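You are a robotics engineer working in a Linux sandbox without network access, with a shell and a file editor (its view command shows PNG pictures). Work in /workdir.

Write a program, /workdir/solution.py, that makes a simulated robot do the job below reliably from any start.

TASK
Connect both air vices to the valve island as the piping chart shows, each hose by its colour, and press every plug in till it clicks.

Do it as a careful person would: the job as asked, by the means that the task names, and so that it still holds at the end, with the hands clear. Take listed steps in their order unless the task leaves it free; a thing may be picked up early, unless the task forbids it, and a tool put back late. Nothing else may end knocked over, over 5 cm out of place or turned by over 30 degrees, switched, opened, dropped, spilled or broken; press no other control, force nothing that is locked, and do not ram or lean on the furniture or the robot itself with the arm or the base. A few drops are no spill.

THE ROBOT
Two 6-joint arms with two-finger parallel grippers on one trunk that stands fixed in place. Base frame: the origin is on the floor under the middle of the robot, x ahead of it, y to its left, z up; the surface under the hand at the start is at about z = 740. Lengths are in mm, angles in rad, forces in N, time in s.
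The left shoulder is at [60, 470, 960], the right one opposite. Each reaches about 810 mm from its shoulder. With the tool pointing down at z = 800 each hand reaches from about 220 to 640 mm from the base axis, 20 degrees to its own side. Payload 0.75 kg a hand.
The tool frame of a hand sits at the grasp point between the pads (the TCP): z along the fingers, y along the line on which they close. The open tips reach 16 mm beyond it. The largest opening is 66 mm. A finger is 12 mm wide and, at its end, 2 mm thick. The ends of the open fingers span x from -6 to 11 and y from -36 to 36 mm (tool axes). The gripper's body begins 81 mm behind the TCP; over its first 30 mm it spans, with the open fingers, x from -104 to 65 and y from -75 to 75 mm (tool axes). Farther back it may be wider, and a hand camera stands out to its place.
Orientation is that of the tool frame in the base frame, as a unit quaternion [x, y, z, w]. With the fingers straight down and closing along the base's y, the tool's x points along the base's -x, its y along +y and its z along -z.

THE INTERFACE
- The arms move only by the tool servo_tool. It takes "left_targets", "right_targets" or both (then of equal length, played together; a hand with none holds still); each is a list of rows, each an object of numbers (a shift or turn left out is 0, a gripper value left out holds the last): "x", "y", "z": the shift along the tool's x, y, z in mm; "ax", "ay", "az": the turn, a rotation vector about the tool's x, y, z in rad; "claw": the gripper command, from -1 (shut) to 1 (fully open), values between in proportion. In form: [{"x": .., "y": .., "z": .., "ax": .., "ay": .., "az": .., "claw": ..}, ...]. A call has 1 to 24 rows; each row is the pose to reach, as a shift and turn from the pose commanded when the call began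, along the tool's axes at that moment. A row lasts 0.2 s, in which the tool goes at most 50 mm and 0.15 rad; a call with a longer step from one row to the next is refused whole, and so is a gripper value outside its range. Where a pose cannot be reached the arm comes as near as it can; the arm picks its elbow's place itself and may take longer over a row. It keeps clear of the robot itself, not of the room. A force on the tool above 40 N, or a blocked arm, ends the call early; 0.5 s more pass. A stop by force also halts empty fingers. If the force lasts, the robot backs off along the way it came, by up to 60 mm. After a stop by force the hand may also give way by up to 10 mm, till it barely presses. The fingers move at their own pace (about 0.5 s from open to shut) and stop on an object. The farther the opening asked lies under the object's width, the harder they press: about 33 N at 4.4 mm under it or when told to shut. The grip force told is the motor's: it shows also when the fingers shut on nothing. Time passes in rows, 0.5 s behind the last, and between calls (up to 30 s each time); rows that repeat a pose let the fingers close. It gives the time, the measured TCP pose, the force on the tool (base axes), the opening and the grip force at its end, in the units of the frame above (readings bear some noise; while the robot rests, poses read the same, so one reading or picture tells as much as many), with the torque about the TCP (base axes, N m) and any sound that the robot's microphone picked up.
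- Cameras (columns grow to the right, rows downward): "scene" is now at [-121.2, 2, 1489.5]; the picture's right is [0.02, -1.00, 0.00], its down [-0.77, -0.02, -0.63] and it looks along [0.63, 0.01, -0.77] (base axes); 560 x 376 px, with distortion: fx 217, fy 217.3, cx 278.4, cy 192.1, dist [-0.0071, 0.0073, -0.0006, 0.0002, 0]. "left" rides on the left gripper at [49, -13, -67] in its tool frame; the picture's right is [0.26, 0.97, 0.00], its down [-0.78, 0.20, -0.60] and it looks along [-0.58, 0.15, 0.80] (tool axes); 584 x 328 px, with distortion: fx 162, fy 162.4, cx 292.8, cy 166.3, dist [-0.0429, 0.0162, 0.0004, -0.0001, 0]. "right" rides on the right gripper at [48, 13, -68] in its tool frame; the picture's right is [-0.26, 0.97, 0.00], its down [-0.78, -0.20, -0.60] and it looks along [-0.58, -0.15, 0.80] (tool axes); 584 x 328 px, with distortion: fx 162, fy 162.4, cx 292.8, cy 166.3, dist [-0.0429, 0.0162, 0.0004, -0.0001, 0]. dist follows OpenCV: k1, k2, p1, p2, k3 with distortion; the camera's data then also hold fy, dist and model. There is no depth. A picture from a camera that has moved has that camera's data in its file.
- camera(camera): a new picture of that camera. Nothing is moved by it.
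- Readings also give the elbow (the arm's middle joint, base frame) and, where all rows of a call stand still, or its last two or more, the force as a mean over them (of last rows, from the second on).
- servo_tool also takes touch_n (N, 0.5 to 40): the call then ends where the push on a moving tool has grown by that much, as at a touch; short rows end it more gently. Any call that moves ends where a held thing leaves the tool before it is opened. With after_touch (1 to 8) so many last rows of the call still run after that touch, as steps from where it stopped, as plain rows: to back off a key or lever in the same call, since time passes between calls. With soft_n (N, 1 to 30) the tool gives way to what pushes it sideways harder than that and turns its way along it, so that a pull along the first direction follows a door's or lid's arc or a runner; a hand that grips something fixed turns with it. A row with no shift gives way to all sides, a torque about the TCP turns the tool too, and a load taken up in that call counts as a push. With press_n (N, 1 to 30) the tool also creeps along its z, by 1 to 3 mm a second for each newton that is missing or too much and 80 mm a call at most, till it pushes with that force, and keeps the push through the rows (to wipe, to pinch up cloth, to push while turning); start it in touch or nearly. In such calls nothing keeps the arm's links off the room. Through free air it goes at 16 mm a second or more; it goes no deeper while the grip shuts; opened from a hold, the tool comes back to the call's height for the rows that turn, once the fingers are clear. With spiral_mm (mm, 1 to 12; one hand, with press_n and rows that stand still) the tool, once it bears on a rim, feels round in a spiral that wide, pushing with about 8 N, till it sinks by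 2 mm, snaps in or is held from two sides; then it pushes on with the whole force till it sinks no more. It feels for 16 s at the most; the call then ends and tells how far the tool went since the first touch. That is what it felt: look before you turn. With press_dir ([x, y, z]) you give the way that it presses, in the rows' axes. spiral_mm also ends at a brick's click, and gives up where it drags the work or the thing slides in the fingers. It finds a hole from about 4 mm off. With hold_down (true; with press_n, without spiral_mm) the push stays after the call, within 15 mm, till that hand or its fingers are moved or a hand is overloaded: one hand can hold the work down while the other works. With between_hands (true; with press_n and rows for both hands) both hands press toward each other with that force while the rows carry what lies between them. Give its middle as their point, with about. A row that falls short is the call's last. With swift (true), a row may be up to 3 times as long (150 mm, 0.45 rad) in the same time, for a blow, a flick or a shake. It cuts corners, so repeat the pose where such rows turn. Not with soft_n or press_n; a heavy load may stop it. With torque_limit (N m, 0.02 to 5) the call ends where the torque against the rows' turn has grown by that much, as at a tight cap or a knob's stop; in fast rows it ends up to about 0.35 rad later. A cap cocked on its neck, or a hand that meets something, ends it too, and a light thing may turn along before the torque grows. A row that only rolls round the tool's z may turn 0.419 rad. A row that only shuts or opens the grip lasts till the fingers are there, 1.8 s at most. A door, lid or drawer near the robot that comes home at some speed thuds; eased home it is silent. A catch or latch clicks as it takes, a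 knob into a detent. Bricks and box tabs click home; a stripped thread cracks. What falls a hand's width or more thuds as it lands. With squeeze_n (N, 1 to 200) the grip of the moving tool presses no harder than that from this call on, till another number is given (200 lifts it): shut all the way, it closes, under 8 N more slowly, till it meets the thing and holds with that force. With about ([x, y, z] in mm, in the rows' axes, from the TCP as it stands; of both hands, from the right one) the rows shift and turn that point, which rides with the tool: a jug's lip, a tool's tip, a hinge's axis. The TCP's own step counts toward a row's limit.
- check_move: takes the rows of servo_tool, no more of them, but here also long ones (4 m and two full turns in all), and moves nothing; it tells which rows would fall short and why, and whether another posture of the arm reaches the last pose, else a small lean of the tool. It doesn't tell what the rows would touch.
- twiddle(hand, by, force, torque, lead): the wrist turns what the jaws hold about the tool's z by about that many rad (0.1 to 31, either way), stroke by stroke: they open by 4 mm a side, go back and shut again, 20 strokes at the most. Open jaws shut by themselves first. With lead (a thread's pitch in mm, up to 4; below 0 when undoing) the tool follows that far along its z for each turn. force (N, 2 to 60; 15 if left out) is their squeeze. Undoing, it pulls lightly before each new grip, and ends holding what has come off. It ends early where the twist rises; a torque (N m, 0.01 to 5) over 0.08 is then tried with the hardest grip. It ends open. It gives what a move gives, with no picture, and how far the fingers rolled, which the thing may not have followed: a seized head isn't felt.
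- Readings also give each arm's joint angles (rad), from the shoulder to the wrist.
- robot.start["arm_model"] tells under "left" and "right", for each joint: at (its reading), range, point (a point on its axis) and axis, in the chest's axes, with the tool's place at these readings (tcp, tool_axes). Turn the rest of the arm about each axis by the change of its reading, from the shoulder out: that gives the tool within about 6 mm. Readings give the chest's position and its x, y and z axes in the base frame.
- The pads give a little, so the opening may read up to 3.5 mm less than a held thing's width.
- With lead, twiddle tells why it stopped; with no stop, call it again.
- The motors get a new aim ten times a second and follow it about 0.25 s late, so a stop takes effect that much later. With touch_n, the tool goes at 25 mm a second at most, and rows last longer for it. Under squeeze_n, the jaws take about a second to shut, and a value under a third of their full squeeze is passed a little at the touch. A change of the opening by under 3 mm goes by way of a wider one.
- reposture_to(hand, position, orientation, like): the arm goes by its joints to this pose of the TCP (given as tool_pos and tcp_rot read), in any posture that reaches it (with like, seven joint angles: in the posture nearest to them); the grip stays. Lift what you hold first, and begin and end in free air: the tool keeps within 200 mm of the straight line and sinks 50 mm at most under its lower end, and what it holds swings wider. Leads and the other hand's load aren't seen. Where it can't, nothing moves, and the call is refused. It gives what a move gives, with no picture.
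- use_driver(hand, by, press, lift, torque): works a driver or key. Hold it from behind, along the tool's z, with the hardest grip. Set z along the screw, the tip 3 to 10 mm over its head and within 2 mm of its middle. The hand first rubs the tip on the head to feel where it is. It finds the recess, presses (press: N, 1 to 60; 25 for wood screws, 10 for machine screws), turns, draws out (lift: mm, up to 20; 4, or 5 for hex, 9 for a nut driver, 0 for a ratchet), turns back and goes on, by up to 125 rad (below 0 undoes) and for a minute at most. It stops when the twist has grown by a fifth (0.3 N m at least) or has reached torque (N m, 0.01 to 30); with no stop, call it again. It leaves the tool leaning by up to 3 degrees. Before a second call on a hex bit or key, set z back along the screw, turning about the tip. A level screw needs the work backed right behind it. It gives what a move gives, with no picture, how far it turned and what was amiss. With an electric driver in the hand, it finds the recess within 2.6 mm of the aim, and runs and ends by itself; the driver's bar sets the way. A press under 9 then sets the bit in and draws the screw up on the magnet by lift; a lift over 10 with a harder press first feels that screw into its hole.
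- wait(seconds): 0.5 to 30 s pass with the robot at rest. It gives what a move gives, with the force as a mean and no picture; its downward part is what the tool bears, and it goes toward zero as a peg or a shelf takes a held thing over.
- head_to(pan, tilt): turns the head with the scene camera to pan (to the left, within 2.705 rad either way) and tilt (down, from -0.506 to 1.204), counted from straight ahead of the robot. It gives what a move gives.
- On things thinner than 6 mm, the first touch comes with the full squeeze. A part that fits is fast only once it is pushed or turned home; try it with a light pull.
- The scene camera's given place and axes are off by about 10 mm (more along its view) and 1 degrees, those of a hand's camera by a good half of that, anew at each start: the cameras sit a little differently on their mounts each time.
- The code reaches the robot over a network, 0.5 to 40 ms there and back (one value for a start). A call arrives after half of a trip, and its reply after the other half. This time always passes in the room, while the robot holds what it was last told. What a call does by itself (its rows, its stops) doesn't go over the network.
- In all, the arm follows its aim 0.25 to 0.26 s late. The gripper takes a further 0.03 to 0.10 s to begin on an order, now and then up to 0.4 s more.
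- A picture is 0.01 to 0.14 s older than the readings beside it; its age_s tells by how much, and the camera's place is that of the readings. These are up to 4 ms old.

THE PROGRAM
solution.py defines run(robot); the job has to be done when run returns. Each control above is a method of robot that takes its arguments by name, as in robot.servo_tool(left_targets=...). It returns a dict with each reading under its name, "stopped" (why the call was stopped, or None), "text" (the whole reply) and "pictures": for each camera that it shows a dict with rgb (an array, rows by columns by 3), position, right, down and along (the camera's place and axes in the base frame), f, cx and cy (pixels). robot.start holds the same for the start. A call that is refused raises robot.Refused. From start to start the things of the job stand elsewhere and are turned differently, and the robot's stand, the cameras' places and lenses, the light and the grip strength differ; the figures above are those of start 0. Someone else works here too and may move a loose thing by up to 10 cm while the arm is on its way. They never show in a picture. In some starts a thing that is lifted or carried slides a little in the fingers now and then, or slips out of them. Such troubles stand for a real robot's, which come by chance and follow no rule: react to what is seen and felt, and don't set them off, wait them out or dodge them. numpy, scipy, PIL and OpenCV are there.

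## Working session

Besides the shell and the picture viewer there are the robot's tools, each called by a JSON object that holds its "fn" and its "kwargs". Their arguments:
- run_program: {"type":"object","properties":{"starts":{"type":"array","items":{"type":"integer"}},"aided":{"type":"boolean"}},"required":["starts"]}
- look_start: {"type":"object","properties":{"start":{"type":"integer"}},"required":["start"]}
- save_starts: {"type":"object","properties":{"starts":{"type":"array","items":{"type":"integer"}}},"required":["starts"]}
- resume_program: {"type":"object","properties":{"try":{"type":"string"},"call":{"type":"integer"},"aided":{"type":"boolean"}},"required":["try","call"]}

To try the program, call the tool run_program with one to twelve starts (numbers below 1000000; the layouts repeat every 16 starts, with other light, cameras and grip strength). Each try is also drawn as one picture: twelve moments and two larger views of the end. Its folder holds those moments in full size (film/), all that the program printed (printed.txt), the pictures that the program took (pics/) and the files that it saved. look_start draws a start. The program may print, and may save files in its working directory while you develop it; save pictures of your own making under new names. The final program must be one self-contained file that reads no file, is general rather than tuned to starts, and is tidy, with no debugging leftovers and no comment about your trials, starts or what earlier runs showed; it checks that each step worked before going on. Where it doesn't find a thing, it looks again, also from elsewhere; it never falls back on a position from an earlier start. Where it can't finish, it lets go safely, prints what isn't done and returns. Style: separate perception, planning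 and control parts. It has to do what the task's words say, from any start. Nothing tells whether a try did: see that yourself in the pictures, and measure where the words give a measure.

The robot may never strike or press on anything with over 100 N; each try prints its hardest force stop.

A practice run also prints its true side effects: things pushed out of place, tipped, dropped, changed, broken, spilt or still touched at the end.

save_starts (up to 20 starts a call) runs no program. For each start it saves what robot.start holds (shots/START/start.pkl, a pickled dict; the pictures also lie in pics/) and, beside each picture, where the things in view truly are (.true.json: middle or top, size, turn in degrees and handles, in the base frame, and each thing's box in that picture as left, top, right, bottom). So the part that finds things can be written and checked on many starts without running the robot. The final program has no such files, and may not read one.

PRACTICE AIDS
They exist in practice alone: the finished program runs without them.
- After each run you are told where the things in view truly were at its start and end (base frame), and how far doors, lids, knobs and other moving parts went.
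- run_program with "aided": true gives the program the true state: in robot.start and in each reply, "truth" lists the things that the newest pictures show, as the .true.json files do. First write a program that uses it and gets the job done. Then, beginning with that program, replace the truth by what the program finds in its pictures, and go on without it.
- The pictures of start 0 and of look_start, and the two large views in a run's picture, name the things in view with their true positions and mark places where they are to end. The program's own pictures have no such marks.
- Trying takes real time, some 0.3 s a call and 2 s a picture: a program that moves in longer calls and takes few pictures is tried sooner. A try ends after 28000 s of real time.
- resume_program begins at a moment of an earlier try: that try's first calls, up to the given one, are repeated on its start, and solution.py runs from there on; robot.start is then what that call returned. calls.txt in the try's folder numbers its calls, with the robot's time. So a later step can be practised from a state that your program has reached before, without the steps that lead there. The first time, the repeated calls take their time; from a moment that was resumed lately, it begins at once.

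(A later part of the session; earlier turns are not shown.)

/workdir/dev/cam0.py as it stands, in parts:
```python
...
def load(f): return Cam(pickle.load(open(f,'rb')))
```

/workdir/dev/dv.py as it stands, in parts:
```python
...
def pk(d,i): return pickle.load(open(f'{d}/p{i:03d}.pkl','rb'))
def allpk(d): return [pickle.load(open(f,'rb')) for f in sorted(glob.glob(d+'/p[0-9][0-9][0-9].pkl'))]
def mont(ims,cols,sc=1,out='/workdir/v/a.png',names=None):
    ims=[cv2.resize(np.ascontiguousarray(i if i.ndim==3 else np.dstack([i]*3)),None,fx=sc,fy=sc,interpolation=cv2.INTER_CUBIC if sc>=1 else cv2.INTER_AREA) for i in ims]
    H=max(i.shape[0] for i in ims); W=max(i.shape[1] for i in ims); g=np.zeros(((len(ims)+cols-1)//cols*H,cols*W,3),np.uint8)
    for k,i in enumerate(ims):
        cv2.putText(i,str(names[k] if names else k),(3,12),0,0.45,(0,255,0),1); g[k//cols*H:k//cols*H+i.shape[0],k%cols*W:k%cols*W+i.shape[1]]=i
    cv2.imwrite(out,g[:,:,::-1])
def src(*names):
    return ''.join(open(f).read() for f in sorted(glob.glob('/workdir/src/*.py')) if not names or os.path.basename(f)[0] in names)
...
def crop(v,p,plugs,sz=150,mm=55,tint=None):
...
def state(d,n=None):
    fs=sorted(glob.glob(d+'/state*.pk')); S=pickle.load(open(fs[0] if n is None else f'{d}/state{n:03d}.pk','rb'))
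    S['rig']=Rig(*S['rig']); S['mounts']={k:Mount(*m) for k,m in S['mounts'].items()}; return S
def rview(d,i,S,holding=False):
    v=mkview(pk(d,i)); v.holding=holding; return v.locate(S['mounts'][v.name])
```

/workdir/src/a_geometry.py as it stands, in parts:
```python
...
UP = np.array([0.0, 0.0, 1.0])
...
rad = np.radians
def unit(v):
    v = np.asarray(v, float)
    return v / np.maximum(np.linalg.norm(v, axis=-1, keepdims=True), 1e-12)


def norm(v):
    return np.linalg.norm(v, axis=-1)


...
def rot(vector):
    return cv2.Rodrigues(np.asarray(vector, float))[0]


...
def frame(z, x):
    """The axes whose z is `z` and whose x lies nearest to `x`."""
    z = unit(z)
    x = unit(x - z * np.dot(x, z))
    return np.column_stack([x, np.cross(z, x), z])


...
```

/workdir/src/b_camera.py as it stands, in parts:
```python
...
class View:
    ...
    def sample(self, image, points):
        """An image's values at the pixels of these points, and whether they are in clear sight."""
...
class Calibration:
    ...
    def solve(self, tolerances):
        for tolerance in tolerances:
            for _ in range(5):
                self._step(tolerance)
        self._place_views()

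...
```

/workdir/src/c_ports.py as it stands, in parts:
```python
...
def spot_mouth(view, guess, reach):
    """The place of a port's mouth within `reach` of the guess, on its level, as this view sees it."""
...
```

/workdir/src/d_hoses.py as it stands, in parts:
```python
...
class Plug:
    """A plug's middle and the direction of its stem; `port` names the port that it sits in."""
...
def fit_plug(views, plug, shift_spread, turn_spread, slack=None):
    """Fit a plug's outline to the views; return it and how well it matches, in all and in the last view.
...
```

View /workdir/v/a.png

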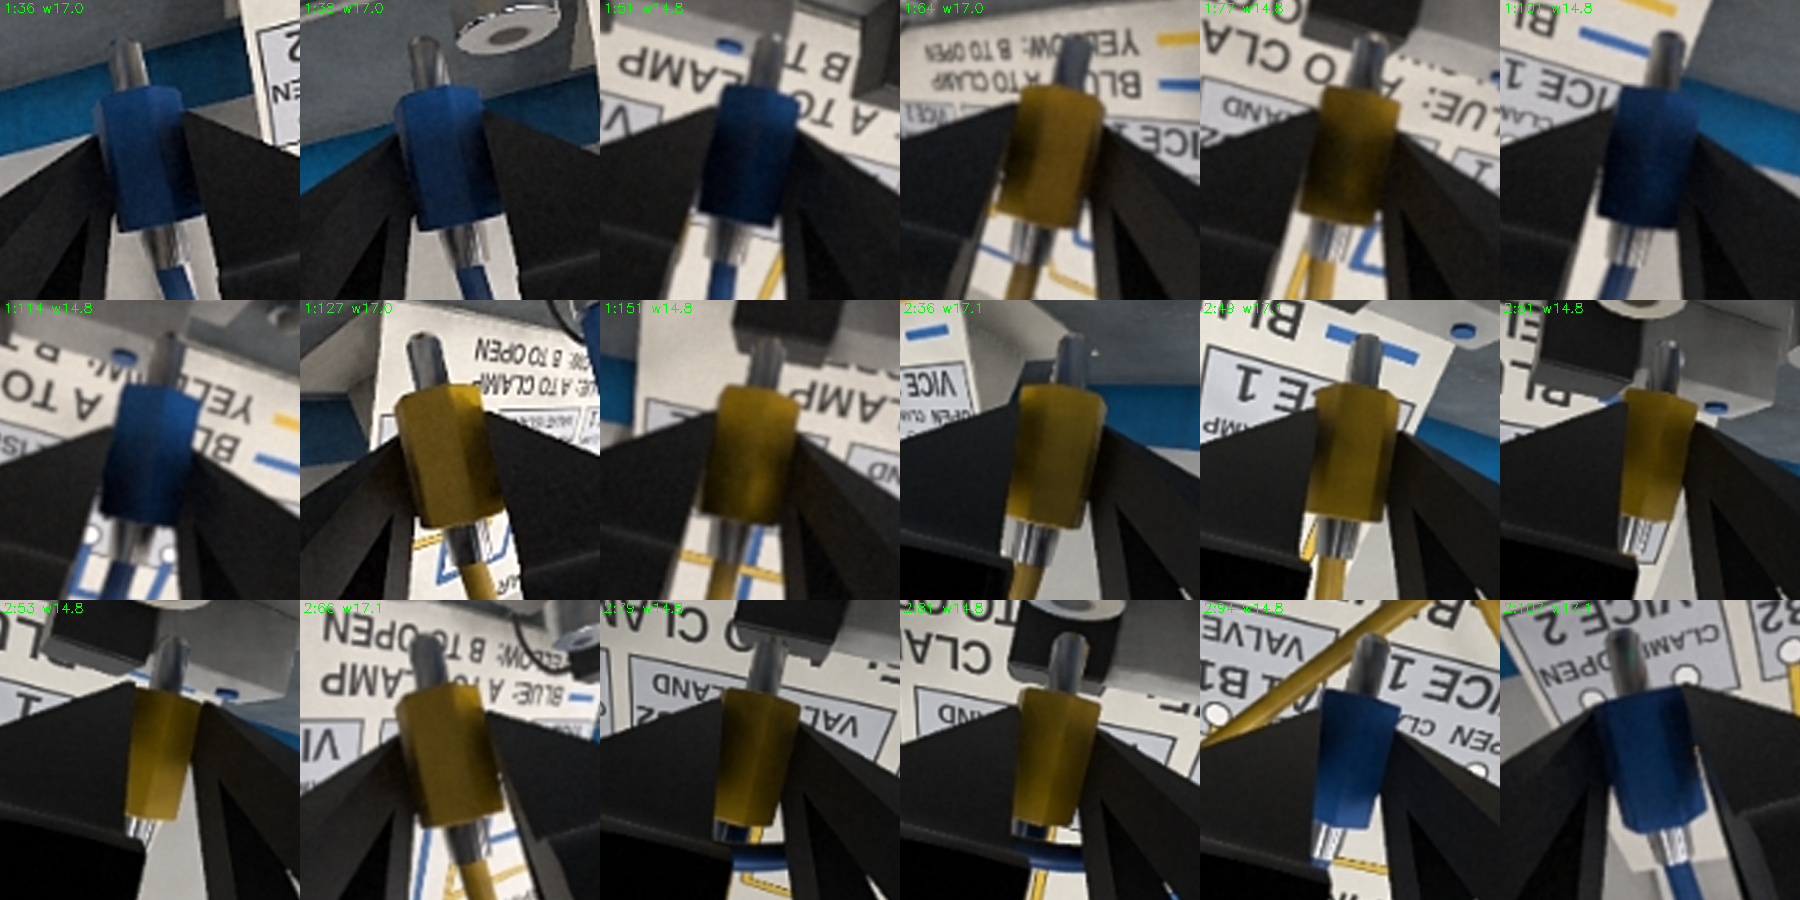

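```bash
cd /workdir && cat > dev/h3.py <<'E'
exec(open('/workdir/dev/dv.py').read()); exec(src('a','b','c','d'))
import json
H=pickle.load(open('/tmp/H.pk','rb'))
def trueports(d):
    T={}
    for x in allpk(d):
        for t in x['truth'] or []:
            if 'plug' in t['name'] and t['tilt']<5 and abs(t['centre'][2]-835)<2.5 or 'plug' in t['name'] and t['tilt']<5 and abs(t['centre'][2]-813.5)<2: T[tuple(t['centre'])]=T.get(tuple(t['centre']),0)+1
    print(sorted([(k,n) for k,n in T.items() if n>3],key=lambda a:-a[0][1]))
    print([ (t['name'],t['centre'],t.get('yaw')) for t in pk(d,0)['truth'] if 'vice' in t['name'] or 'island' in t['name']])
for d in ('/workdir/runs/013_start1','/workdir/runs/013_start2'):
    trueports(d); print(state(d)['rig'].ports)
for d,i,mid,lean,y in H:
    S=state(d); v=rview(d,i,S,True); o=f'{d[-1]}:{i} {v.name[0]} '
    for n,m in S['rig'].ports.items():
        off=v.place-m; el=np.degrees(np.arcsin(off[2]/norm(off)))
        if norm(off)<260 and el>8:
            s,f=spot_mouth(v,m,9)
            if s is not None and f>0.4: o+=f'| {n} el{el:.0f} {(s-m)[:2].round(1)} {f:.2f}'
    print(o)
E
python3 dev/h3.py
```

```text
[((510.0, 295.0, 835.0), 97), ((509.0, 216.0, 836.0), 11), ((510.0, 216.0, 836.0), 49), ((510.0, 89.0, 815.0), 47), ((510.0, 37.0, 814.0), 84), ((509.0, -15.0, 814.0), 110), ((509.0, -67.0, 814.0), 9), ((509.0, -195.0, 836.0), 12), ((510.0, -195.0, 836.0), 111), ((510.0, -274.0, 835.0), 34)]
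[]
{'OPEN 1': array([515.78, 295.49, 823.  ]), 'CLAMP 1': array([515.77, 215.44, 823.  ]), 'A1': array([515.74,  88.37, 801.  ]), 'B1': array([515.74,  36.34, 801.  ]), 'A2': array([515.73, -15.69, 801.  ]), 'B2': array([515.72, -67.72, 801.  ]), 'CLAMP 2': array([ 515.69, -194.79,  823.  ]), 'OPEN 2': array([ 515.68, -274.83,  823.  ])}
[((510.0, 345.0, 836.0), 132), ((511.0, -145.0, 836.0), 61), ((510.0, -225.0, 835.0), 103)]
[]
{'OPEN 1': array([501.89, 353.21, 823.  ]), 'CLAMP 1': array([503.07, 272.95, 823.  ]), 'A1': array([504.95, 145.56, 801.  ]), 'B1': array([505.71,  93.39, 801.  ]), 'A2': array([506.48,  41.23, 801.  ]), 'B2': array([507.25, -10.93, 801.  ]), 'CLAMP 2': array([ 509.12, -138.33,  823.  ]), 'OPEN 2': array([ 510.31, -218.58,  823.  ])}
1:36 r | CLAMP 2 el36 [1.1 0. ] 0.93| OPEN 2 el27 [ 1.4 -1.8] 0.93
1:37 r | CLAMP 2 el28 [ 1.6 -0.4] 0.94| OPEN 2 el20 [ 1.9 -2.7] 0.88
1:38 r | CLAMP 2 el21 [2.  0.2] 0.86| OPEN 2 el16 [ 2.6 -3. ] 0.76
1:50 l | A1 el24 [0.1 0.6] 0.82| B1 el31 [-0.2  0.9] 0.92| A2 el36 [-0.1  0.7] 0.95
1:51 l | A1 el16 [0.6 0.4] 0.62| B1 el21 [-0.1  0.9] 0.84| A2 el26 [-0.1  0.6] 0.92| B2 el25 [-0.5  0.3] 0.85
1:63 l | OPEN 1 el37 [0.4 0.1] 0.89| CLAMP 1 el23 [ 0.4 -0.6] 0.76
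1:64 l | OPEN 1 el26 [0.3 0.4] 0.89| CLAMP 1 el16 [ 0.  -0.4] 0.48
1:76 l | A1 el31 [-0.4  0.6] 0.94| B1 el37 [-0.6  0.6] 0.94
1:77 l | A1 el23 [-0.1  0.3] 0.89| B1 el28 [-0.3  0.3] 0.90| A2 el27 [-6.1  2.8] 0.45
1:100 l | OPEN 1 el27 [-1.8 -5.7] 0.55| CLAMP 1 el37 [0.3 0.4] 0.94
1:101 l | OPEN 1 el20 [-2.1 -5.8] 0.57| CLAMP 1 el28 [0.1 0.3] 0.92
1:113 l | CLAMP 1 el15 [-1.6 -4.8] 0.52| A1 el36 [0.2 0.4] 0.95
1:114 l | CLAMP 1 el11 [-2.8 -4.5] 0.57| A1 el32 [0.1 0.3] 0.95| B1 el30 [-6.5  2.5] 0.42
1:126 r | CLAMP 2 el23 [-0.5 -4.2] 0.54| OPEN 2 el37 [1.6 1.3] 0.91
1:127 r | CLAMP 2 el18 [-1.3 -3. ] 0.55| OPEN 2 el29 [1.8 2. ] 0.94
1:150 l | A2 el33 [-4.8 -3.3] 0.47| B2 el36 [-0.1  0.6] 0.93| CLAMP 2 el15 [-0.8  5.3] 0.58
1:151 l | A2 el27 [-5.1 -3.7] 0.52| B2 el29 [-0.1  0.5] 0.90| CLAMP 2 el10 [-0.1  3.2] 0.58
1:152 l | B1 el15 [-5.1 -3. ] 0.62| A2 el19 [-5.1 -2.4] 0.56
2:36 l | OPEN 1 el39 [0.1 0.3] 0.90| CLAMP 1 el25 [ 0.6 -0.8] 0.86
2:37 l | OPEN 1 el30 [-0.   0.5] 0.92| CLAMP 1 el18 [ 0.8 -1.1] 0.69
2:49 l | CLAMP 1 el11 [-2.3 -4.6] 0.42| A1 el31 [-1.6 -0.5] 0.93| B1 el40 [-1.9  0.3] 0.94
2:50 l | A1 el25 [-1.6 -0.3] 0.85| B1 el33 [-1.9  0.3] 0.90| A2 el33 [-1.7  0.9] 0.92
2:51 l | A1 el23 [-1.   0.5] 0.87| B1 el29 [-1.2  0.9] 0.90| A2 el29 [-1.  1.] 0.93
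2:52 l | A1 el20 [-0.7  0.7] 0.82| B1 el25 [-1.   0.5] 0.89| A2 el25 [-0.7  0.4] 0.90
2:53 l | A1 el18 [-0.3  1.4] 0.76| B1 el24 [-0.7  1.1] 0.87| A2 el24 [-0.6  0.9] 0.89
2:65 r | CLAMP 2 el23 [-0.7  0.1] 0.80| OPEN 2 el38 [-0.9  0.1] 0.95
2:66 r | CLAMP 2 el16 [-0.6 -0.1] 0.52| OPEN 2 el27 [-0.9  0.1] 0.93
2:78 l | A2 el29 [-2.5  0.4] 0.85| CLAMP 2 el11 [ 7.2 -2.3] 0.44
2:79 l | A2 el20 [-3.  -0.1] 0.71| B2 el23 [-3.9  1.4] 0.74
2:80 l | A2 el13 [-3.1 -0.1] 0.69
2:81 l | A2 el18 [-2.4  0. ] 0.75| B2 el20 [-3.1  0.9] 0.71
2:82 l | A2 el15 [-3.5  0. ] 0.67
2:94 l | A1 el20 [-2.4 -1. ] 0.79| B1 el27 [-2.5 -0.2] 0.90
2:95 l | A1 el13 [-4.8  0.6] 0.44| B1 el17 [-2.7 -0. ] 0.82| A2 el22 [-2.6  0.6] 0.68| B2 el21 [-3.1  1.3] 0.78
2:107 r | CLAMP 2 el28 [-0.3  0.3] 0.95
2:108 r | CLAMP 2 el17 [-0.7  0.3] 0.85| OPEN 2 el12 [-5.   6.4] 0.47
```

```bash
cd /workdir && cat > dev/h4.py <<'E'
exec(open('/workdir/dev/dv.py').read()); exec(src('a','b','c','d'))
H=pickle.load(open('/tmp/H.pk','rb'))
TR={'1':(509.7,10.5),'2':(510.3,60.1)}
def pnp(v,ports):
    N=np.diag(np.r_[[2.5]*2,1.5,[rad(0.3)]*3]**-2.0); b=np.zeros(6); n=0
    for m in ports:
        off=m-v.place
        if norm(off)<220 and -off[2]>0.27*norm(off):
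            s,f=spot_mouth(v,m,8)
            if f>0.7:
                ray=unit(s-v.place); A=(np.eye(3)-np.outer(ray,ray))/(0.0025*norm(off))**2
                J=np.c_[np.eye(3),np.cross(np.eye(3),off).T]; N=N+J.T@A@J; b=b+J.T@A@(m-s); n+=1
    x=np.linalg.solve(N,b); return x,n,np.sqrt(np.diag(np.linalg.inv(N)))[:3]
out=[]
for d,i,mid,lean,y in H:
    S=state(d); v=rview(d,i,S,True); rig=S['rig']; tcp,ax=v.tool
    x,n,sd=pnp(v,rig.ports.values())
    a=unit([np.cos(rad(lean)),y,np.sin(rad(lean))]); w=tcp+ax@mid
    T=[np.array(t['centre']) for t in v.d['truth'] if 'plug' in t['name']]; t=min(T,key=lambda t:norm(t-w))
    sc=norm(rig.ports['OPEN 1']-rig.ports['OPEN 2'])/570
    tw=rig.middle+rig.axes@((t-np.r_[TR[d[-1]],740])*[1,sc,1])
    w2=v.place+x[:3]+rot(x[3:])@(w-v.place)
    hd=frame(UP,ax[:,2]); e=(tw-w2)@hd
    print(f'{d[-1]}:{i} {v.name[0]} w{v.opening} n{n} cam {x[:3]@hd} sd {sd@np.abs(hd)} true-est {e}')
    out.append((d,i,mid,a,e,n))
pickle.dump(out,open('/tmp/H2.pk','wb'))
E
python3 dev/h4.py
```

```text
1:36 r w17.0 n2 cam [ 0.51 -0.41 -1.05] sd [0.83 0.6  0.69] true-est [ 1.14 -2.08  0.95]
1:37 r w17.0 n2 cam [ 0.58 -0.12 -1.04] sd [0.8  0.54 0.61] true-est [ 1.7  -1.66  1.6 ]
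1:38 r w17.0 n1 cam [-0.51 -0.26 -0.48] sd [2.18 0.67 0.9 ] true-est [ 2.56 -1.99  0.55]
1:50 l w14.8 n3 cam [ 0.14 -0.79  0.01] sd [0.78 0.57 0.67] true-est [ 2.88 -0.34  0.28]
1:51 l w14.8 n3 cam [ 0.77 -0.46 -0.21] sd [0.47 0.57 0.51] true-est [ 2.68 -0.3   1.16]
1:63 l w17.0 n2 cam [ 0.46 -0.32 -0.37] sd [1.18 1.22 0.89] true-est [ 0.89 -0.02  1.62]
1:64 l w17.0 n1 cam [ 0.09 -0.47  0.01] sd [2.06 2.05 1.02] true-est [1.8  0.55 0.47]
1:76 l w14.8 n2 cam [ 0.39 -0.59  0.1 ] sd [0.87 0.64 0.73] true-est [ 4.36 -0.36 -0.33]
1:77 l w14.8 n2 cam [ 0.1  -0.34  0.07] sd [0.86 0.59 0.63] true-est [5.18 0.32 0.21]
1:100 l w14.8 n1 cam [-0.12 -0.31 -0.08] sd [1.68 0.69 1.21] true-est [ 0.2  -0.49  1.39]
1:101 l w14.8 n1 cam [-0.02 -0.23 -0.05] sd [1.91 0.7  1.06] true-est [ 0.01 -1.46  1.02]
1:113 l w14.8 n1 cam [-0.11 -0.32 -0.08] sd [1.7  0.72 1.2 ] true-est [ 1.47 -0.72  0.42]
1:114 l w14.8 n1 cam [-0.02 -0.31 -0.05] sd [1.81 0.7  1.13] true-est [ 2.07 -0.86  0.78]
1:126 r w17.0 n1 cam [-1.05  0.37 -0.55] sd [1.79 1.8  1.2 ] true-est [ 2.79 -1.94 -0.66]
1:127 r w17.0 n1 cam [-1.13  0.04 -0.74] sd [1.97 1.98 1.07] true-est [ 3.23 -1.89  0.34]
1:150 l w14.8 n1 cam [ 0.16 -0.58  0.03] sd [1.82 1.07 1.2 ] true-est [ 3.3  -0.17  0.82]
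1:151 l w14.8 n1 cam [ 0.15 -0.39  0.05] sd [2.   1.09 1.08] true-est [ 3.99 -0.3   0.03]
1:152 l w14.8 n0 cam [0. 0. 0.] sd [3.04 3.04 1.5 ] true-est [ 4.01 -0.16  0.97]
2:36 l w17.1 n2 cam [ 0.63 -0.15 -0.34] sd [1.05 1.05 0.8 ] true-est [1.39 0.07 0.84]
2:37 l w17.1 n1 cam [ 0.21 -0.36  0.08] sd [1.92 1.92 1.08] true-est [1.73 0.33 0.81]
2:49 l w17.1 n2 cam [ 0.56 -0.9   0.93] sd [0.94 0.77 0.77] true-est [ 4.65  1.57 -0.67]
2:50 l w14.8 n3 cam [ 0.64 -0.81  0.6 ] sd [0.56 0.59 0.48] true-est [ 8.9   1.81 -1.74]
2:51 l w14.8 n3 cam [ 0.45 -1.11  0.2 ] sd [0.54 0.6  0.47] true-est [ 8.21  1.74 -0.52]
2:52 l w14.8 n3 cam [ 0.74 -0.68 -0.06] sd [0.53 0.58 0.46] true-est [ 8.02  1.15 -0.41]
2:53 l w14.8 n3 cam [ 0.56 -1.13 -0.09] sd [0.52 0.56 0.46] true-est [ 8.96  2.77 -0.49]
2:65 r w17.1 n2 cam [ 0.2  -0.75  0.13] sd [1.15 1.18 0.92] true-est [ 0.98 -0.72  0.47]
2:66 r w17.1 n1 cam [ 0.09 -0.73  0.14] sd [2.02 1.92 1.05] true-est [ 1.21 -0.22  0.55]
2:78 l w14.8 n1 cam [ 1.73 -0.48  0.51] sd [1.88 1.54 1.08] true-est [4.08 0.7  1.37]
2:79 l w14.8 n2 cam [ 1.07 -1.06  1.16] sd [0.72 0.64 0.5 ] true-est [5.21 0.97 0.27]
2:80 l w14.8 n0 cam [0. 0. 0.] sd [3.08 3.08 1.5 ] true-est [6.81 0.19 2.04]
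2:81 l w14.8 n2 cam [ 1.32 -0.41  0.58] sd [0.71 0.64 0.49] true-est [4.89 0.53 0.6 ]
2:82 l w14.8 n0 cam [0. 0. 0.] sd [3.06 3.06 1.5 ] true-est [ 5.95 -0.7   1.59]
2:94 l w14.8 n2 cam [ 1.28 -0.75  0.65] sd [1.14 1.   0.84] true-est [4.74 0.81 1.29]
2:95 l w14.8 n2 cam [ 1.64 -0.78  0.47] sd [0.45 0.62 0.48] true-est [ 4.44 -0.05  1.34]
2:107 r w17.1 n1 cam [ 0.11 -0.28  0.1 ] sd [1.91 0.67 1.07] true-est [-0.27 -0.52  0.37]
2:108 r w17.1 n1 cam [ 0.1  -0.18  0.16] sd [2.23 0.65 0.8 ] true-est [-0.24  0.23  0.64]
```

```bash
cd /workdir && cat > dev/h5.py <<'E'
exec(open('/workdir/dev/dv.py').read()); exec(src('a','b','c','d'))
H=pickle.load(open('/tmp/H2.pk','rb'))
def edges(v,mid,a,mode,gamma=1.0):
    tcp,ax=v.tool; m=tcp+ax@mid; a=ax@a; across=unit(ax[:,1]-a*(ax[:,1]@a)); side=np.cross(across,a)
    if side@(v.place-m)<0: side=-side
    t=np.arange(-6.5,6.6,0.5)
    h=9.24-np.abs(t)*np.tan(rad(30)) if v.opening<16 else np.minimum(8,(9.24-np.abs(t))*np.tan(rad(60)))
    u=np.arange(-3,3.01,0.1); res=[]
    img=(v.rgb.astype(np.float32)/255)**gamma
    for s,sg in ((10.5,1),(-13.5,-1)):
        P=m+(s+sg*u)[None,:,None]*a+t[:,None,None]*across+h[:,None,None]*side
        c,seen=v.sample(img,P); ok=seen.all(1)
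        if mode=='chroma':
            p=(c[...,2]-c[...,0]); p=p*np.sign(p[:,:8].mean())
            g=-np.gradient(cv2.GaussianBlur(p,(0,1),3),axis=1)
        else:
            g=norm(np.gradient(cv2.GaussianBlur(c,(0,1),3),axis=1))
        k=g[:,6:-6].argmax(1)+6; wgt=g.max(1)*ok
        pos=np.array([np.average(u[kk-6:kk+7],weights=np.maximum(gg[kk-6:kk+7]-0.6*gg[kk],1e-9)) for kk,gg in zip(k,g)])
        o=np.argsort(pos); cw=np.cumsum(wgt[o]); med=pos[o][np.searchsorted(cw,cw[-1]/2)]
        w2=wgt*(np.abs(pos-med)<0.5); res.append((np.average(pos,weights=w2),w2.sum()/wgt.sum()))
    D=(v.place-m)@side-7.5
    return -D*(res[0][0]+res[1][0])/(24+res[0][0]+res[1][0]),res
R=[]
for d,i,mid,a,e,n in H:
    S=state(d); v=rview(d,i,S,True)
    r=[edges(v,mid,a,m,g) for m,g in (('chroma',1),('rgb',1),('rgb',2.2),('chroma',2.2))]
    R.append([x[0]-e[0] for x in r]); print(f'{d[-1]}:{i} {v.name[0]} w{v.opening} n{n} true {e[0]:.1f} est',np.array([x[0] for x in r]),'err',np.array(R[-1]),np.ravel(r[1][1]))
R=np.array(R); print(R.mean(0),R.std(0))
E
python3 dev/h5.py
```

```text
1:36 r w17.0 n2 true 1.1 est [-3.67 -3.45 -4.12 -5.69] err [-4.81 -4.59 -5.26 -6.83] [0.12 0.98 0.94 1.  ]
1:37 r w17.0 n2 true 1.7 est [-3.19 -2.78 -2.94 -4.35] err [-4.89 -4.48 -4.64 -6.06] [-0.17  0.62  1.02  1.  ]
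1:38 r w17.0 n1 true 2.6 est [-3.02 -3.52 -3.78 -4.12] err [-5.58 -6.08 -6.34 -6.68] [0.32 0.92 0.77 0.99]
1:50 l w14.8 n3 true 2.9 est [-0.18 -1.32 -2.74 -4.34] err [-3.06 -4.2  -5.62 -7.23] [0.04 1.   0.34 1.  ]
1:51 l w14.8 n3 true 2.7 est [-0.38 -1.22 -5.17 -8.99] err [ -3.06  -3.9   -7.85 -11.67] [0.14 0.65 0.22 1.  ]
1:63 l w17.0 n2 true 0.9 est [-4.9  -3.63 -4.5  -6.25] err [-5.79 -4.52 -5.4  -7.14] [0.52 0.91 0.56 0.86]
1:64 l w17.0 n1 true 1.8 est [-4.36 -3.4  -4.47 -5.82] err [-6.17 -5.2  -6.27 -7.62] [0.41 0.93 0.59 0.9 ]
1:76 l w14.8 n2 true 4.4 est [ 0.81 -0.2  -1.35 -3.33] err [-3.55 -4.56 -5.7  -7.68] [-0.14  0.87  0.19  1.  ]
1:77 l w14.8 n2 true 5.2 est [ 0.73 -0.09 -1.18 -1.61] err [-4.46 -5.27 -6.37 -6.8 ] [-0.14  0.68  0.16  1.  ]
1:100 l w14.8 n1 true 0.2 est [-3.01 -3.69 -4.79 -5.5 ] err [-3.2  -3.89 -4.98 -5.69] [-0.02  0.89  1.13  1.  ]
1:101 l w14.8 n1 true 0.0 est [-2.59 -3.29 -4.51 -5.81] err [-2.6  -3.31 -4.53 -5.82] [-0.16  0.88  1.15  1.  ]
1:113 l w14.8 n1 true 1.5 est [-3.2  -3.32 -4.53 -6.02] err [-4.67 -4.79 -6.   -7.5 ] [0.07 0.89 0.94 0.97]
1:114 l w14.8 n1 true 2.1 est [-3.57 -3.82 -5.23 -6.85] err [-5.63 -5.89 -7.3  -8.92] [-0.1   0.93  1.28  0.98]
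1:126 r w17.0 n1 true 2.8 est [-3.84 -3.69 -4.11 -4.79] err [-6.63 -6.49 -6.9  -7.58] [0.51 0.92 0.65 0.92]
1:127 r w17.0 n1 true 3.2 est [-3.16 -3.34 -3.63 -9.46] err [ -6.39  -6.57  -6.85 -12.69] [0.49 0.98 0.56 1.  ]
1:150 l w14.8 n1 true 3.3 est [-0.7  -1.1  -2.36 -3.75] err [-4.01 -4.4  -5.66 -7.05] [0.04 1.   0.28 1.  ]
1:151 l w14.8 n1 true 4.0 est [-0.64 -0.96 -2.2  -3.06] err [-4.63 -4.95 -6.18 -7.05] [0.03 0.62 0.25 1.  ]
1:152 l w14.8 n0 true 4.0 est [-0.27 -1.23 -1.5  -2.89] err [-4.28 -5.24 -5.5  -6.9 ] [-0.36  1.    0.72  1.  ]
2:36 l w17.1 n2 true 1.4 est [-3.03 -2.73 -2.97 -4.67] err [-4.43 -4.12 -4.36 -6.06] [0.35 0.92 0.57 1.  ]
2:37 l w17.1 n1 true 1.7 est [-3.06 -2.58 -6.67 -4.71] err [-4.79 -4.31 -8.4  -6.44] [0.39 0.62 0.49 1.  ]
2:49 l w17.1 n2 true 4.7 est [-0.17 -0.21 -0.84 -3.23] err [-4.83 -4.86 -5.49 -7.89] [ 0.11  0.84 -0.04  1.  ]
2:50 l w14.8 n3 true 8.9 est [6.05 4.25 3.14 3.47] err [-2.85 -4.65 -5.76 -5.43] [-0.5   0.74 -0.83  0.64]
2:51 l w14.8 n3 true 8.2 est [4.46 8.5  8.07 3.15] err [-3.75  0.29 -0.14 -5.06] [-0.91  0.93 -1.59  1.  ]Traceback (most recent call last):
  File "/workdir/dev/h5.py", line 27, in <module>
    r=[edges(v,mid,a,m,g) for m,g in (('chroma',1),('rgb',1),('rgb',2.2),('chroma',2.2))]
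       ~~~~~^^^^^^^^^^^^^
  File "/workdir/dev/h5.py", line 21, in edges
    w2=wgt*(np.abs(pos-med)<0.5); res.append((np.average(pos,weights=w2),w2.sum()/wgt.sum()))
                                              ~~~~~~~~~~^^^^^^^^^^^^^^^^
    raise ZeroDivisionError(
        "Weights sum to zero, can't be normalized")
ZeroDivisionError: Weights sum to zero, can't be normalized
```

```bash
cd /workdir && sed -i 's/^PLUG_BODY = .*/PLUG_BODY = (-13.8, 11.5)/; s/^STEM_DEPTH = .*/STEM_DEPTH = 11.0/' src/a_geometry.py && cat > dev/h6.py <<'E'
exec(open('/workdir/dev/dv.py').read()); exec(src('a','b','c','d'))
import re
A=[]
for d in ('/workdir/runs/013_start1','/workdir/runs/013_start2'):
    L=open(d+'/printed.txt').read().split('\n')
    for k,l in enumerate(L):
        m=re.match(r'\[\d+ p(\d+) t\d+\] step (\w+)',l)
        if m and ' aim ' in L[k+1] and ' aim ' in L[k+2]:
            a=re.match(r'\[\d+ p(\d+) t\d+\] aim \[(.*?)\] tilt \d+ ax \[(.*?)\] true\[(.*?)\] tilt (\d+)',L[k+1])
            A.append((d,int(m[1]),m[2],np.array(a[2].split(),float),unit(np.array(a[3].split(),float)),np.array(a[4].split(),float),int(a[5])))
V={}
for R_ in (8.5,9.0):
    PLUG_RADIUS=R_; E=[]
    for d,i,col,mid,ax,t,tilt in A:
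        S=state(d)
        if (d,i) not in V: V[d,i]=[rview(d,j,S) for j in range(i-8,i+3)]
        vs=V[d,i]; p=Plug(col,mid,ax)
        p1,_,m1=fit_plug(vs[:-1],p,4*np.eye(3),0.15*np.eye(3)); p2,_,m2=fit_plug(vs,p1,4*np.eye(3),0.15*np.eye(3))
        E.append((p1.middle[2]-t[2],p2.middle[2]-t[2],np.degrees(np.arccos(-p2.axis[2]))-tilt,m2))
        print(d[-1],i,col,tilt,np.array(E[-1]))
    print(R_,np.mean(E,0),np.std(E,0))
E
python3 dev/h6.py; grep -n "left the tool\|Setback" runs/013_start2/printed.txt | cut -c1-150; sed -n 91,125p runs/013_start2/printed.txt | cut -c1-200
```

```text
1 33 blue 86 [0.27 0.47 1.74 0.85]
1 47 blue 51 [ 0.13  0.95 -1.11  0.86]
1 60 yellow 90 [0.11 0.27 3.34 0.88]
1 73 yellow 51 [0.65 1.96 1.28 0.86]
1 86 yellow 90 [0.69 0.97 1.79 0.9 ]
1 97 blue 90 [-1.16 -0.42 -1.16  0.89]
1 110 blue 53 [ 0.9   1.65 -1.38  0.81]
1 123 yellow 90 [1.14 1.37 1.83 0.89]
1 136 yellow 51 [0.43 0.58 1.64 0.92]
1 147 yellow 50 [0.72 1.39 2.55 0.91]
2 33 yellow 90 [0.19 0.05 3.46 0.88]
2 46 yellow 47 [0.9  1.71 0.58 0.76]
2 62 yellow 90 [-0.58  0.02  0.04  0.89]
2 75 yellow 62 [-0.1   0.9  -0.41  0.84]
2 91 blue 90 [-0.26  0.89  2.02  0.89]
2 104 blue 92 [ 1.09  2.11 -2.65  0.91]
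2 167 blue 63 [ 0.99  2.06 29.32  0.8 ]
8.5 [0.36 1.   2.52 0.87] [0.61 0.74 6.91 0.04]
1 33 blue 86 [ 0.01 -0.17  1.55  0.85]
1 47 blue 51 [ 0.06  0.41 -1.22  0.86]
1 60 yellow 90 [-0.33 -0.35  3.3   0.88]
1 73 yellow 51 [0.46 1.39 1.08 0.87]
1 86 yellow 90 [0.38 0.19 1.   0.9 ]
1 97 blue 90 [-1.78 -1.3  -1.37  0.89]
1 110 blue 53 [ 0.63  0.92 -1.71  0.81]
1 123 yellow 90 [0.74 0.63 0.88 0.89]
1 136 yellow 51 [ 0.09 -0.39  1.39  0.91]
1 147 yellow 50 [0.51 0.77 2.39 0.91]
2 33 yellow 90 [-0.2  -0.63  3.33  0.88]
2 46 yellow 47 [0.51 0.63 0.09 0.78]
2 62 yellow 90 [-0.93 -0.63  0.02  0.89]
2 75 yellow 62 [-0.36  0.41 -0.46  0.84]
2 91 blue 90 [-0.72  0.03  1.75  0.91]
2 104 blue 92 [ 0.53  0.84 -3.14  0.91]
2 167 blue 63 [ 0.82  1.36 29.58  0.79]
9.0 [0.02 0.24 2.26 0.87] [0.67 0.72 7.04 0.04]
36:Setback: the plug did not click home
70:Setback: the plug did not click home
83:Setback: the plug has slipped out of the fingers
102:Setback: the plug is not where it was seen
106:Setback: the plug is not where it was seen
110:Setback: the plug is not where it was seen
114:Setback: the plug is not where it was seen
118:Setback: the plug is not where it was seen
[388 p107 t724] hold held [-0.64  0.74  7.81] lean 25.1 y -0.02 world [ 509.   -137.63  880.51] tilt 1 true[ 510. -145.  881.] tilt 1 match 0.89 w 17.1
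[390 p108 t726] hold held [-0.62  0.56  7.87] lean 22.8 y -0.04 world [ 508.97 -139.49  859.18] tilt 3 true[ 510. -146.  860.] tilt 1 match 0.89 w 17.1
[390 p108 t726] mouth shift [-0.05  0.23 -0.17] at [ 509.07 -138.11  822.83]
[394 p108 t734] over tip-mouth(fwd,left,up) [ 0.3  -0.18  5.75] tilt 0 w 17.1
[395 p108 t742] felt tip-mouth(fwd,left,up) [ 1.24  0.01 -7.33] tilt 1 w 17.1 F [1.1, 3.2, -0.4] click False the right tool went since the first touch: [1.0, 0.4, -5.9] stopped in row 4 (right hand): 
    call 397 servo_tool ['heard: snap']
[397 p108 t744] pressed tip-mouth(fwd,left,up) [  0.79  -0.65 -10.81] tilt 1 w 17.1 F [8.9, 7.3, 11.7] click True 
[400 p108 t749] left w 29.9
[422 p117 t772] look b0.61 [569 -93 761]73 [394 274 748]90 | b0.31 CLAMP 2 [447 153 753]87 | y0.48 OPEN 2 [505  66 802]79 | y0.22 OPEN 1 [527  50 798]84
[422 p117 t772] step blue [447. 153. 753.] -> [377.  97. 748.] left lean 35 side [-0.55 -0.46  0.7 ] w 26.0 reach 6.8 heading 0 cost 9.6
[424 p118 t785] aim [447.79 155.01 752.86] tilt 83 ax [ 0.67 -0.73 -0.12] true[454. 151. 753.] tilt 63 match 0.58
Setback: the plug is not where it was seen
[448 p127 t810] look b0.61 [568 -94 761]73 [394 275 748]90 | b0.30 CLAMP 2 [447 153 754]87 | y0.33 OPEN 1 [529  49 797]83
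[448 p127 t810] step blue [447. 153. 754.] -> [377.  97. 748.] left lean 35 side [-0.54 -0.47  0.7 ] w 26.0 reach 7.1 heading 0 cost 10.5
[450 p128 t823] aim [447.86 154.9  752.76] tilt 84 ax [ 0.68 -0.73 -0.11] true[454. 151. 753.] tilt 63 match 0.58
Setback: the plug is not where it was seen
[474 p137 t848] look b0.60 [569 -94 759]72 [394 275 748]90 | b0.30 CLAMP 2 [447 153 754]87
[474 p137 t848] step blue [447. 153. 754.] -> [377.  97. 748.] left lean 35 side [-0.54 -0.46  0.7 ] w 26.0 reach 7.0 heading 0 cost 11.7
[476 p138 t861] aim [448.01 155.03 753.03] tilt 83 ax [ 0.68 -0.73 -0.11] true[454. 151. 753.] tilt 63 match 0.58
Setback: the plug is not where it was seen
[500 p147 t886] look b0.61 [572 -94 756]63 [394 275 748]90 | b0.31 CLAMP 2 [447 153 754]88 | y0.39 OPEN 2 [506  68 800]78
[500 p147 t886] step blue [447. 153. 754.] -> [377.  97. 748.] left lean 35 side [-0.55 -0.45  0.7 ] w 26.0 reach 7.1 heading 0 cost 14.4
[502 p148 t899] aim [448.53 155.17 752.59] tilt 84 ax [ 0.68 -0.73 -0.1 ] true[454. 151. 753.] tilt 63 match 0.58
Setback: the plug is not where it was seen
[526 p157 t925] look b0.61 [568 -93 761]73 [394 274 748]90 | b0.31 CLAMP 2 [446 153 755]88
[526 p157 t925] step blue [446. 153. 755.] -> [377.  97. 748.] left lean 35 side [-0.55 -0.45  0.7 ] w 26.0 reach 8.2 heading 0 cost 13.6
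[528 p158 t937] aim [448.   154.93 752.9 ] tilt 83 ax [ 0.68 -0.73 -0.12] true[454. 151. 753.] tilt 63 match 0.58
Setback: the plug is not where it was seen
[552 p167 t963] look b0.61 [568 -94 760]71 [395 274 748]90 | b0.30 CLAMP 2 [447 153 748]90 | y0.31 OPEN 1 [528  51 796]75 | y0.21 OPEN 2 [505  66 801]78
[552 p167 t963] step blue [447. 153. 748.] -> [377.  97. 748.] left lean 35 side [-0.34 -0.26  0.9 ] w 26.0 reach 3.9 heading 0 cost 23.3
[555 p168 t979] aim [446.94 153.75 753.88] tilt 89 ax [ 0.61 -0.8  -0.01] true[454. 151. 753.] tilt 63 match 0.76
[558 p169 t982] aim [444.3  152.41 755.16] tilt 88 ax [ 0.53 -0.84  0.04] true[454. 151. 753.] tilt 63 match 0.80
[562 p169 t990] down err(tool) [-1.04  0.09  1.92] dz -1.6 reach 8.6 lean 35 w 25.5
[563 p169 t992] shut held [ 3.12 -0.   10.17] lean 34.8 y -0.00 w 14.8
```

```bash
cd /workdir && sed -i 's/^PLUG_RADIUS = .*/PLUG_RADIUS = 9.0/' src/a_geometry.py && cat > dev/h7.py <<'E'
exec(open('/workdir/dev/dv.py').read()); exec(src('a','b','c','d'))
d='/workdir/runs/013_start2'; S=state(d); vs=[rview(d,j,S) for j in range(109,119)]
p=Plug('blue',np.array([447.79,155.01,752.86]),unit([0.67,-0.73,-0.12]))
ims=[crop(v,p.middle,[(p,(255,0,0))],sz=300,mm=80) for v in vs]
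mont(ims,5,1)
a=cv2.imread('/workdir/v/a.png'); b=np.hstack([cv2.resize(vs[k].rgb[:,:,::-1],(750,421)) for k in (4,8)]); cv2.imwrite('/workdir/v/a.png',np.vstack([a,b]))
print([t for t in vs[-1].d['truth'] if 'blue' in t['name']])
E
python3 dev/h7.py
```

```text
[{'name': 'blue air hose', 'centre': [498.0, -8.0, 865.0], 'corners': [[463.0, 132.0, 763.0], [511.0, -145.0, 859.0], [511.0, -145.0, 859.0], [463.0, 132.0, 763.0]], 'top_z': 924.0}, {'name': 'blue hose plug', 'centre': [454.0, 151.0, 753.0], 'size': [16.0, 18.0, 46.0], 'yaw': -165.0, 'tilt': 63, 'foot_top_z': [732.0, 773.0]}, {'name': 'blue hose plug', 'centre': [511.0, -145.0, 836.0], 'size': [16.0, 18.0, 46.0], 'yaw': 0.0, 'tilt': 2, 'foot_top_z': [813.0, 859.0]}, {'name': 'blue air hose', 'centre': [477.0, 74.0, 772.0], 'corners': [[407.0, 247.0, 748.0], [570.0, -84.0, 762.0], [570.0, -84.0, 762.0], [407.0, 247.0, 748.0]], 'top_z': 789.0}, {'name': 'blue hose plug', 'centre': [402.0, 269.0, 748.0], 'size': [16.0, 18.0, 46.0], 'yaw': 87.0, 'tilt': 90, 'foot_top_z': [740.0, 756.0]}, {'name': 'blue hose plug', 'centre': [581.0, -102.0, 752.0], 'size': [16.0, 18.0, 46.0], 'yaw': 140.0, 'tilt': 66, 'foot_top_z': [735.0, 770.0]}]
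```

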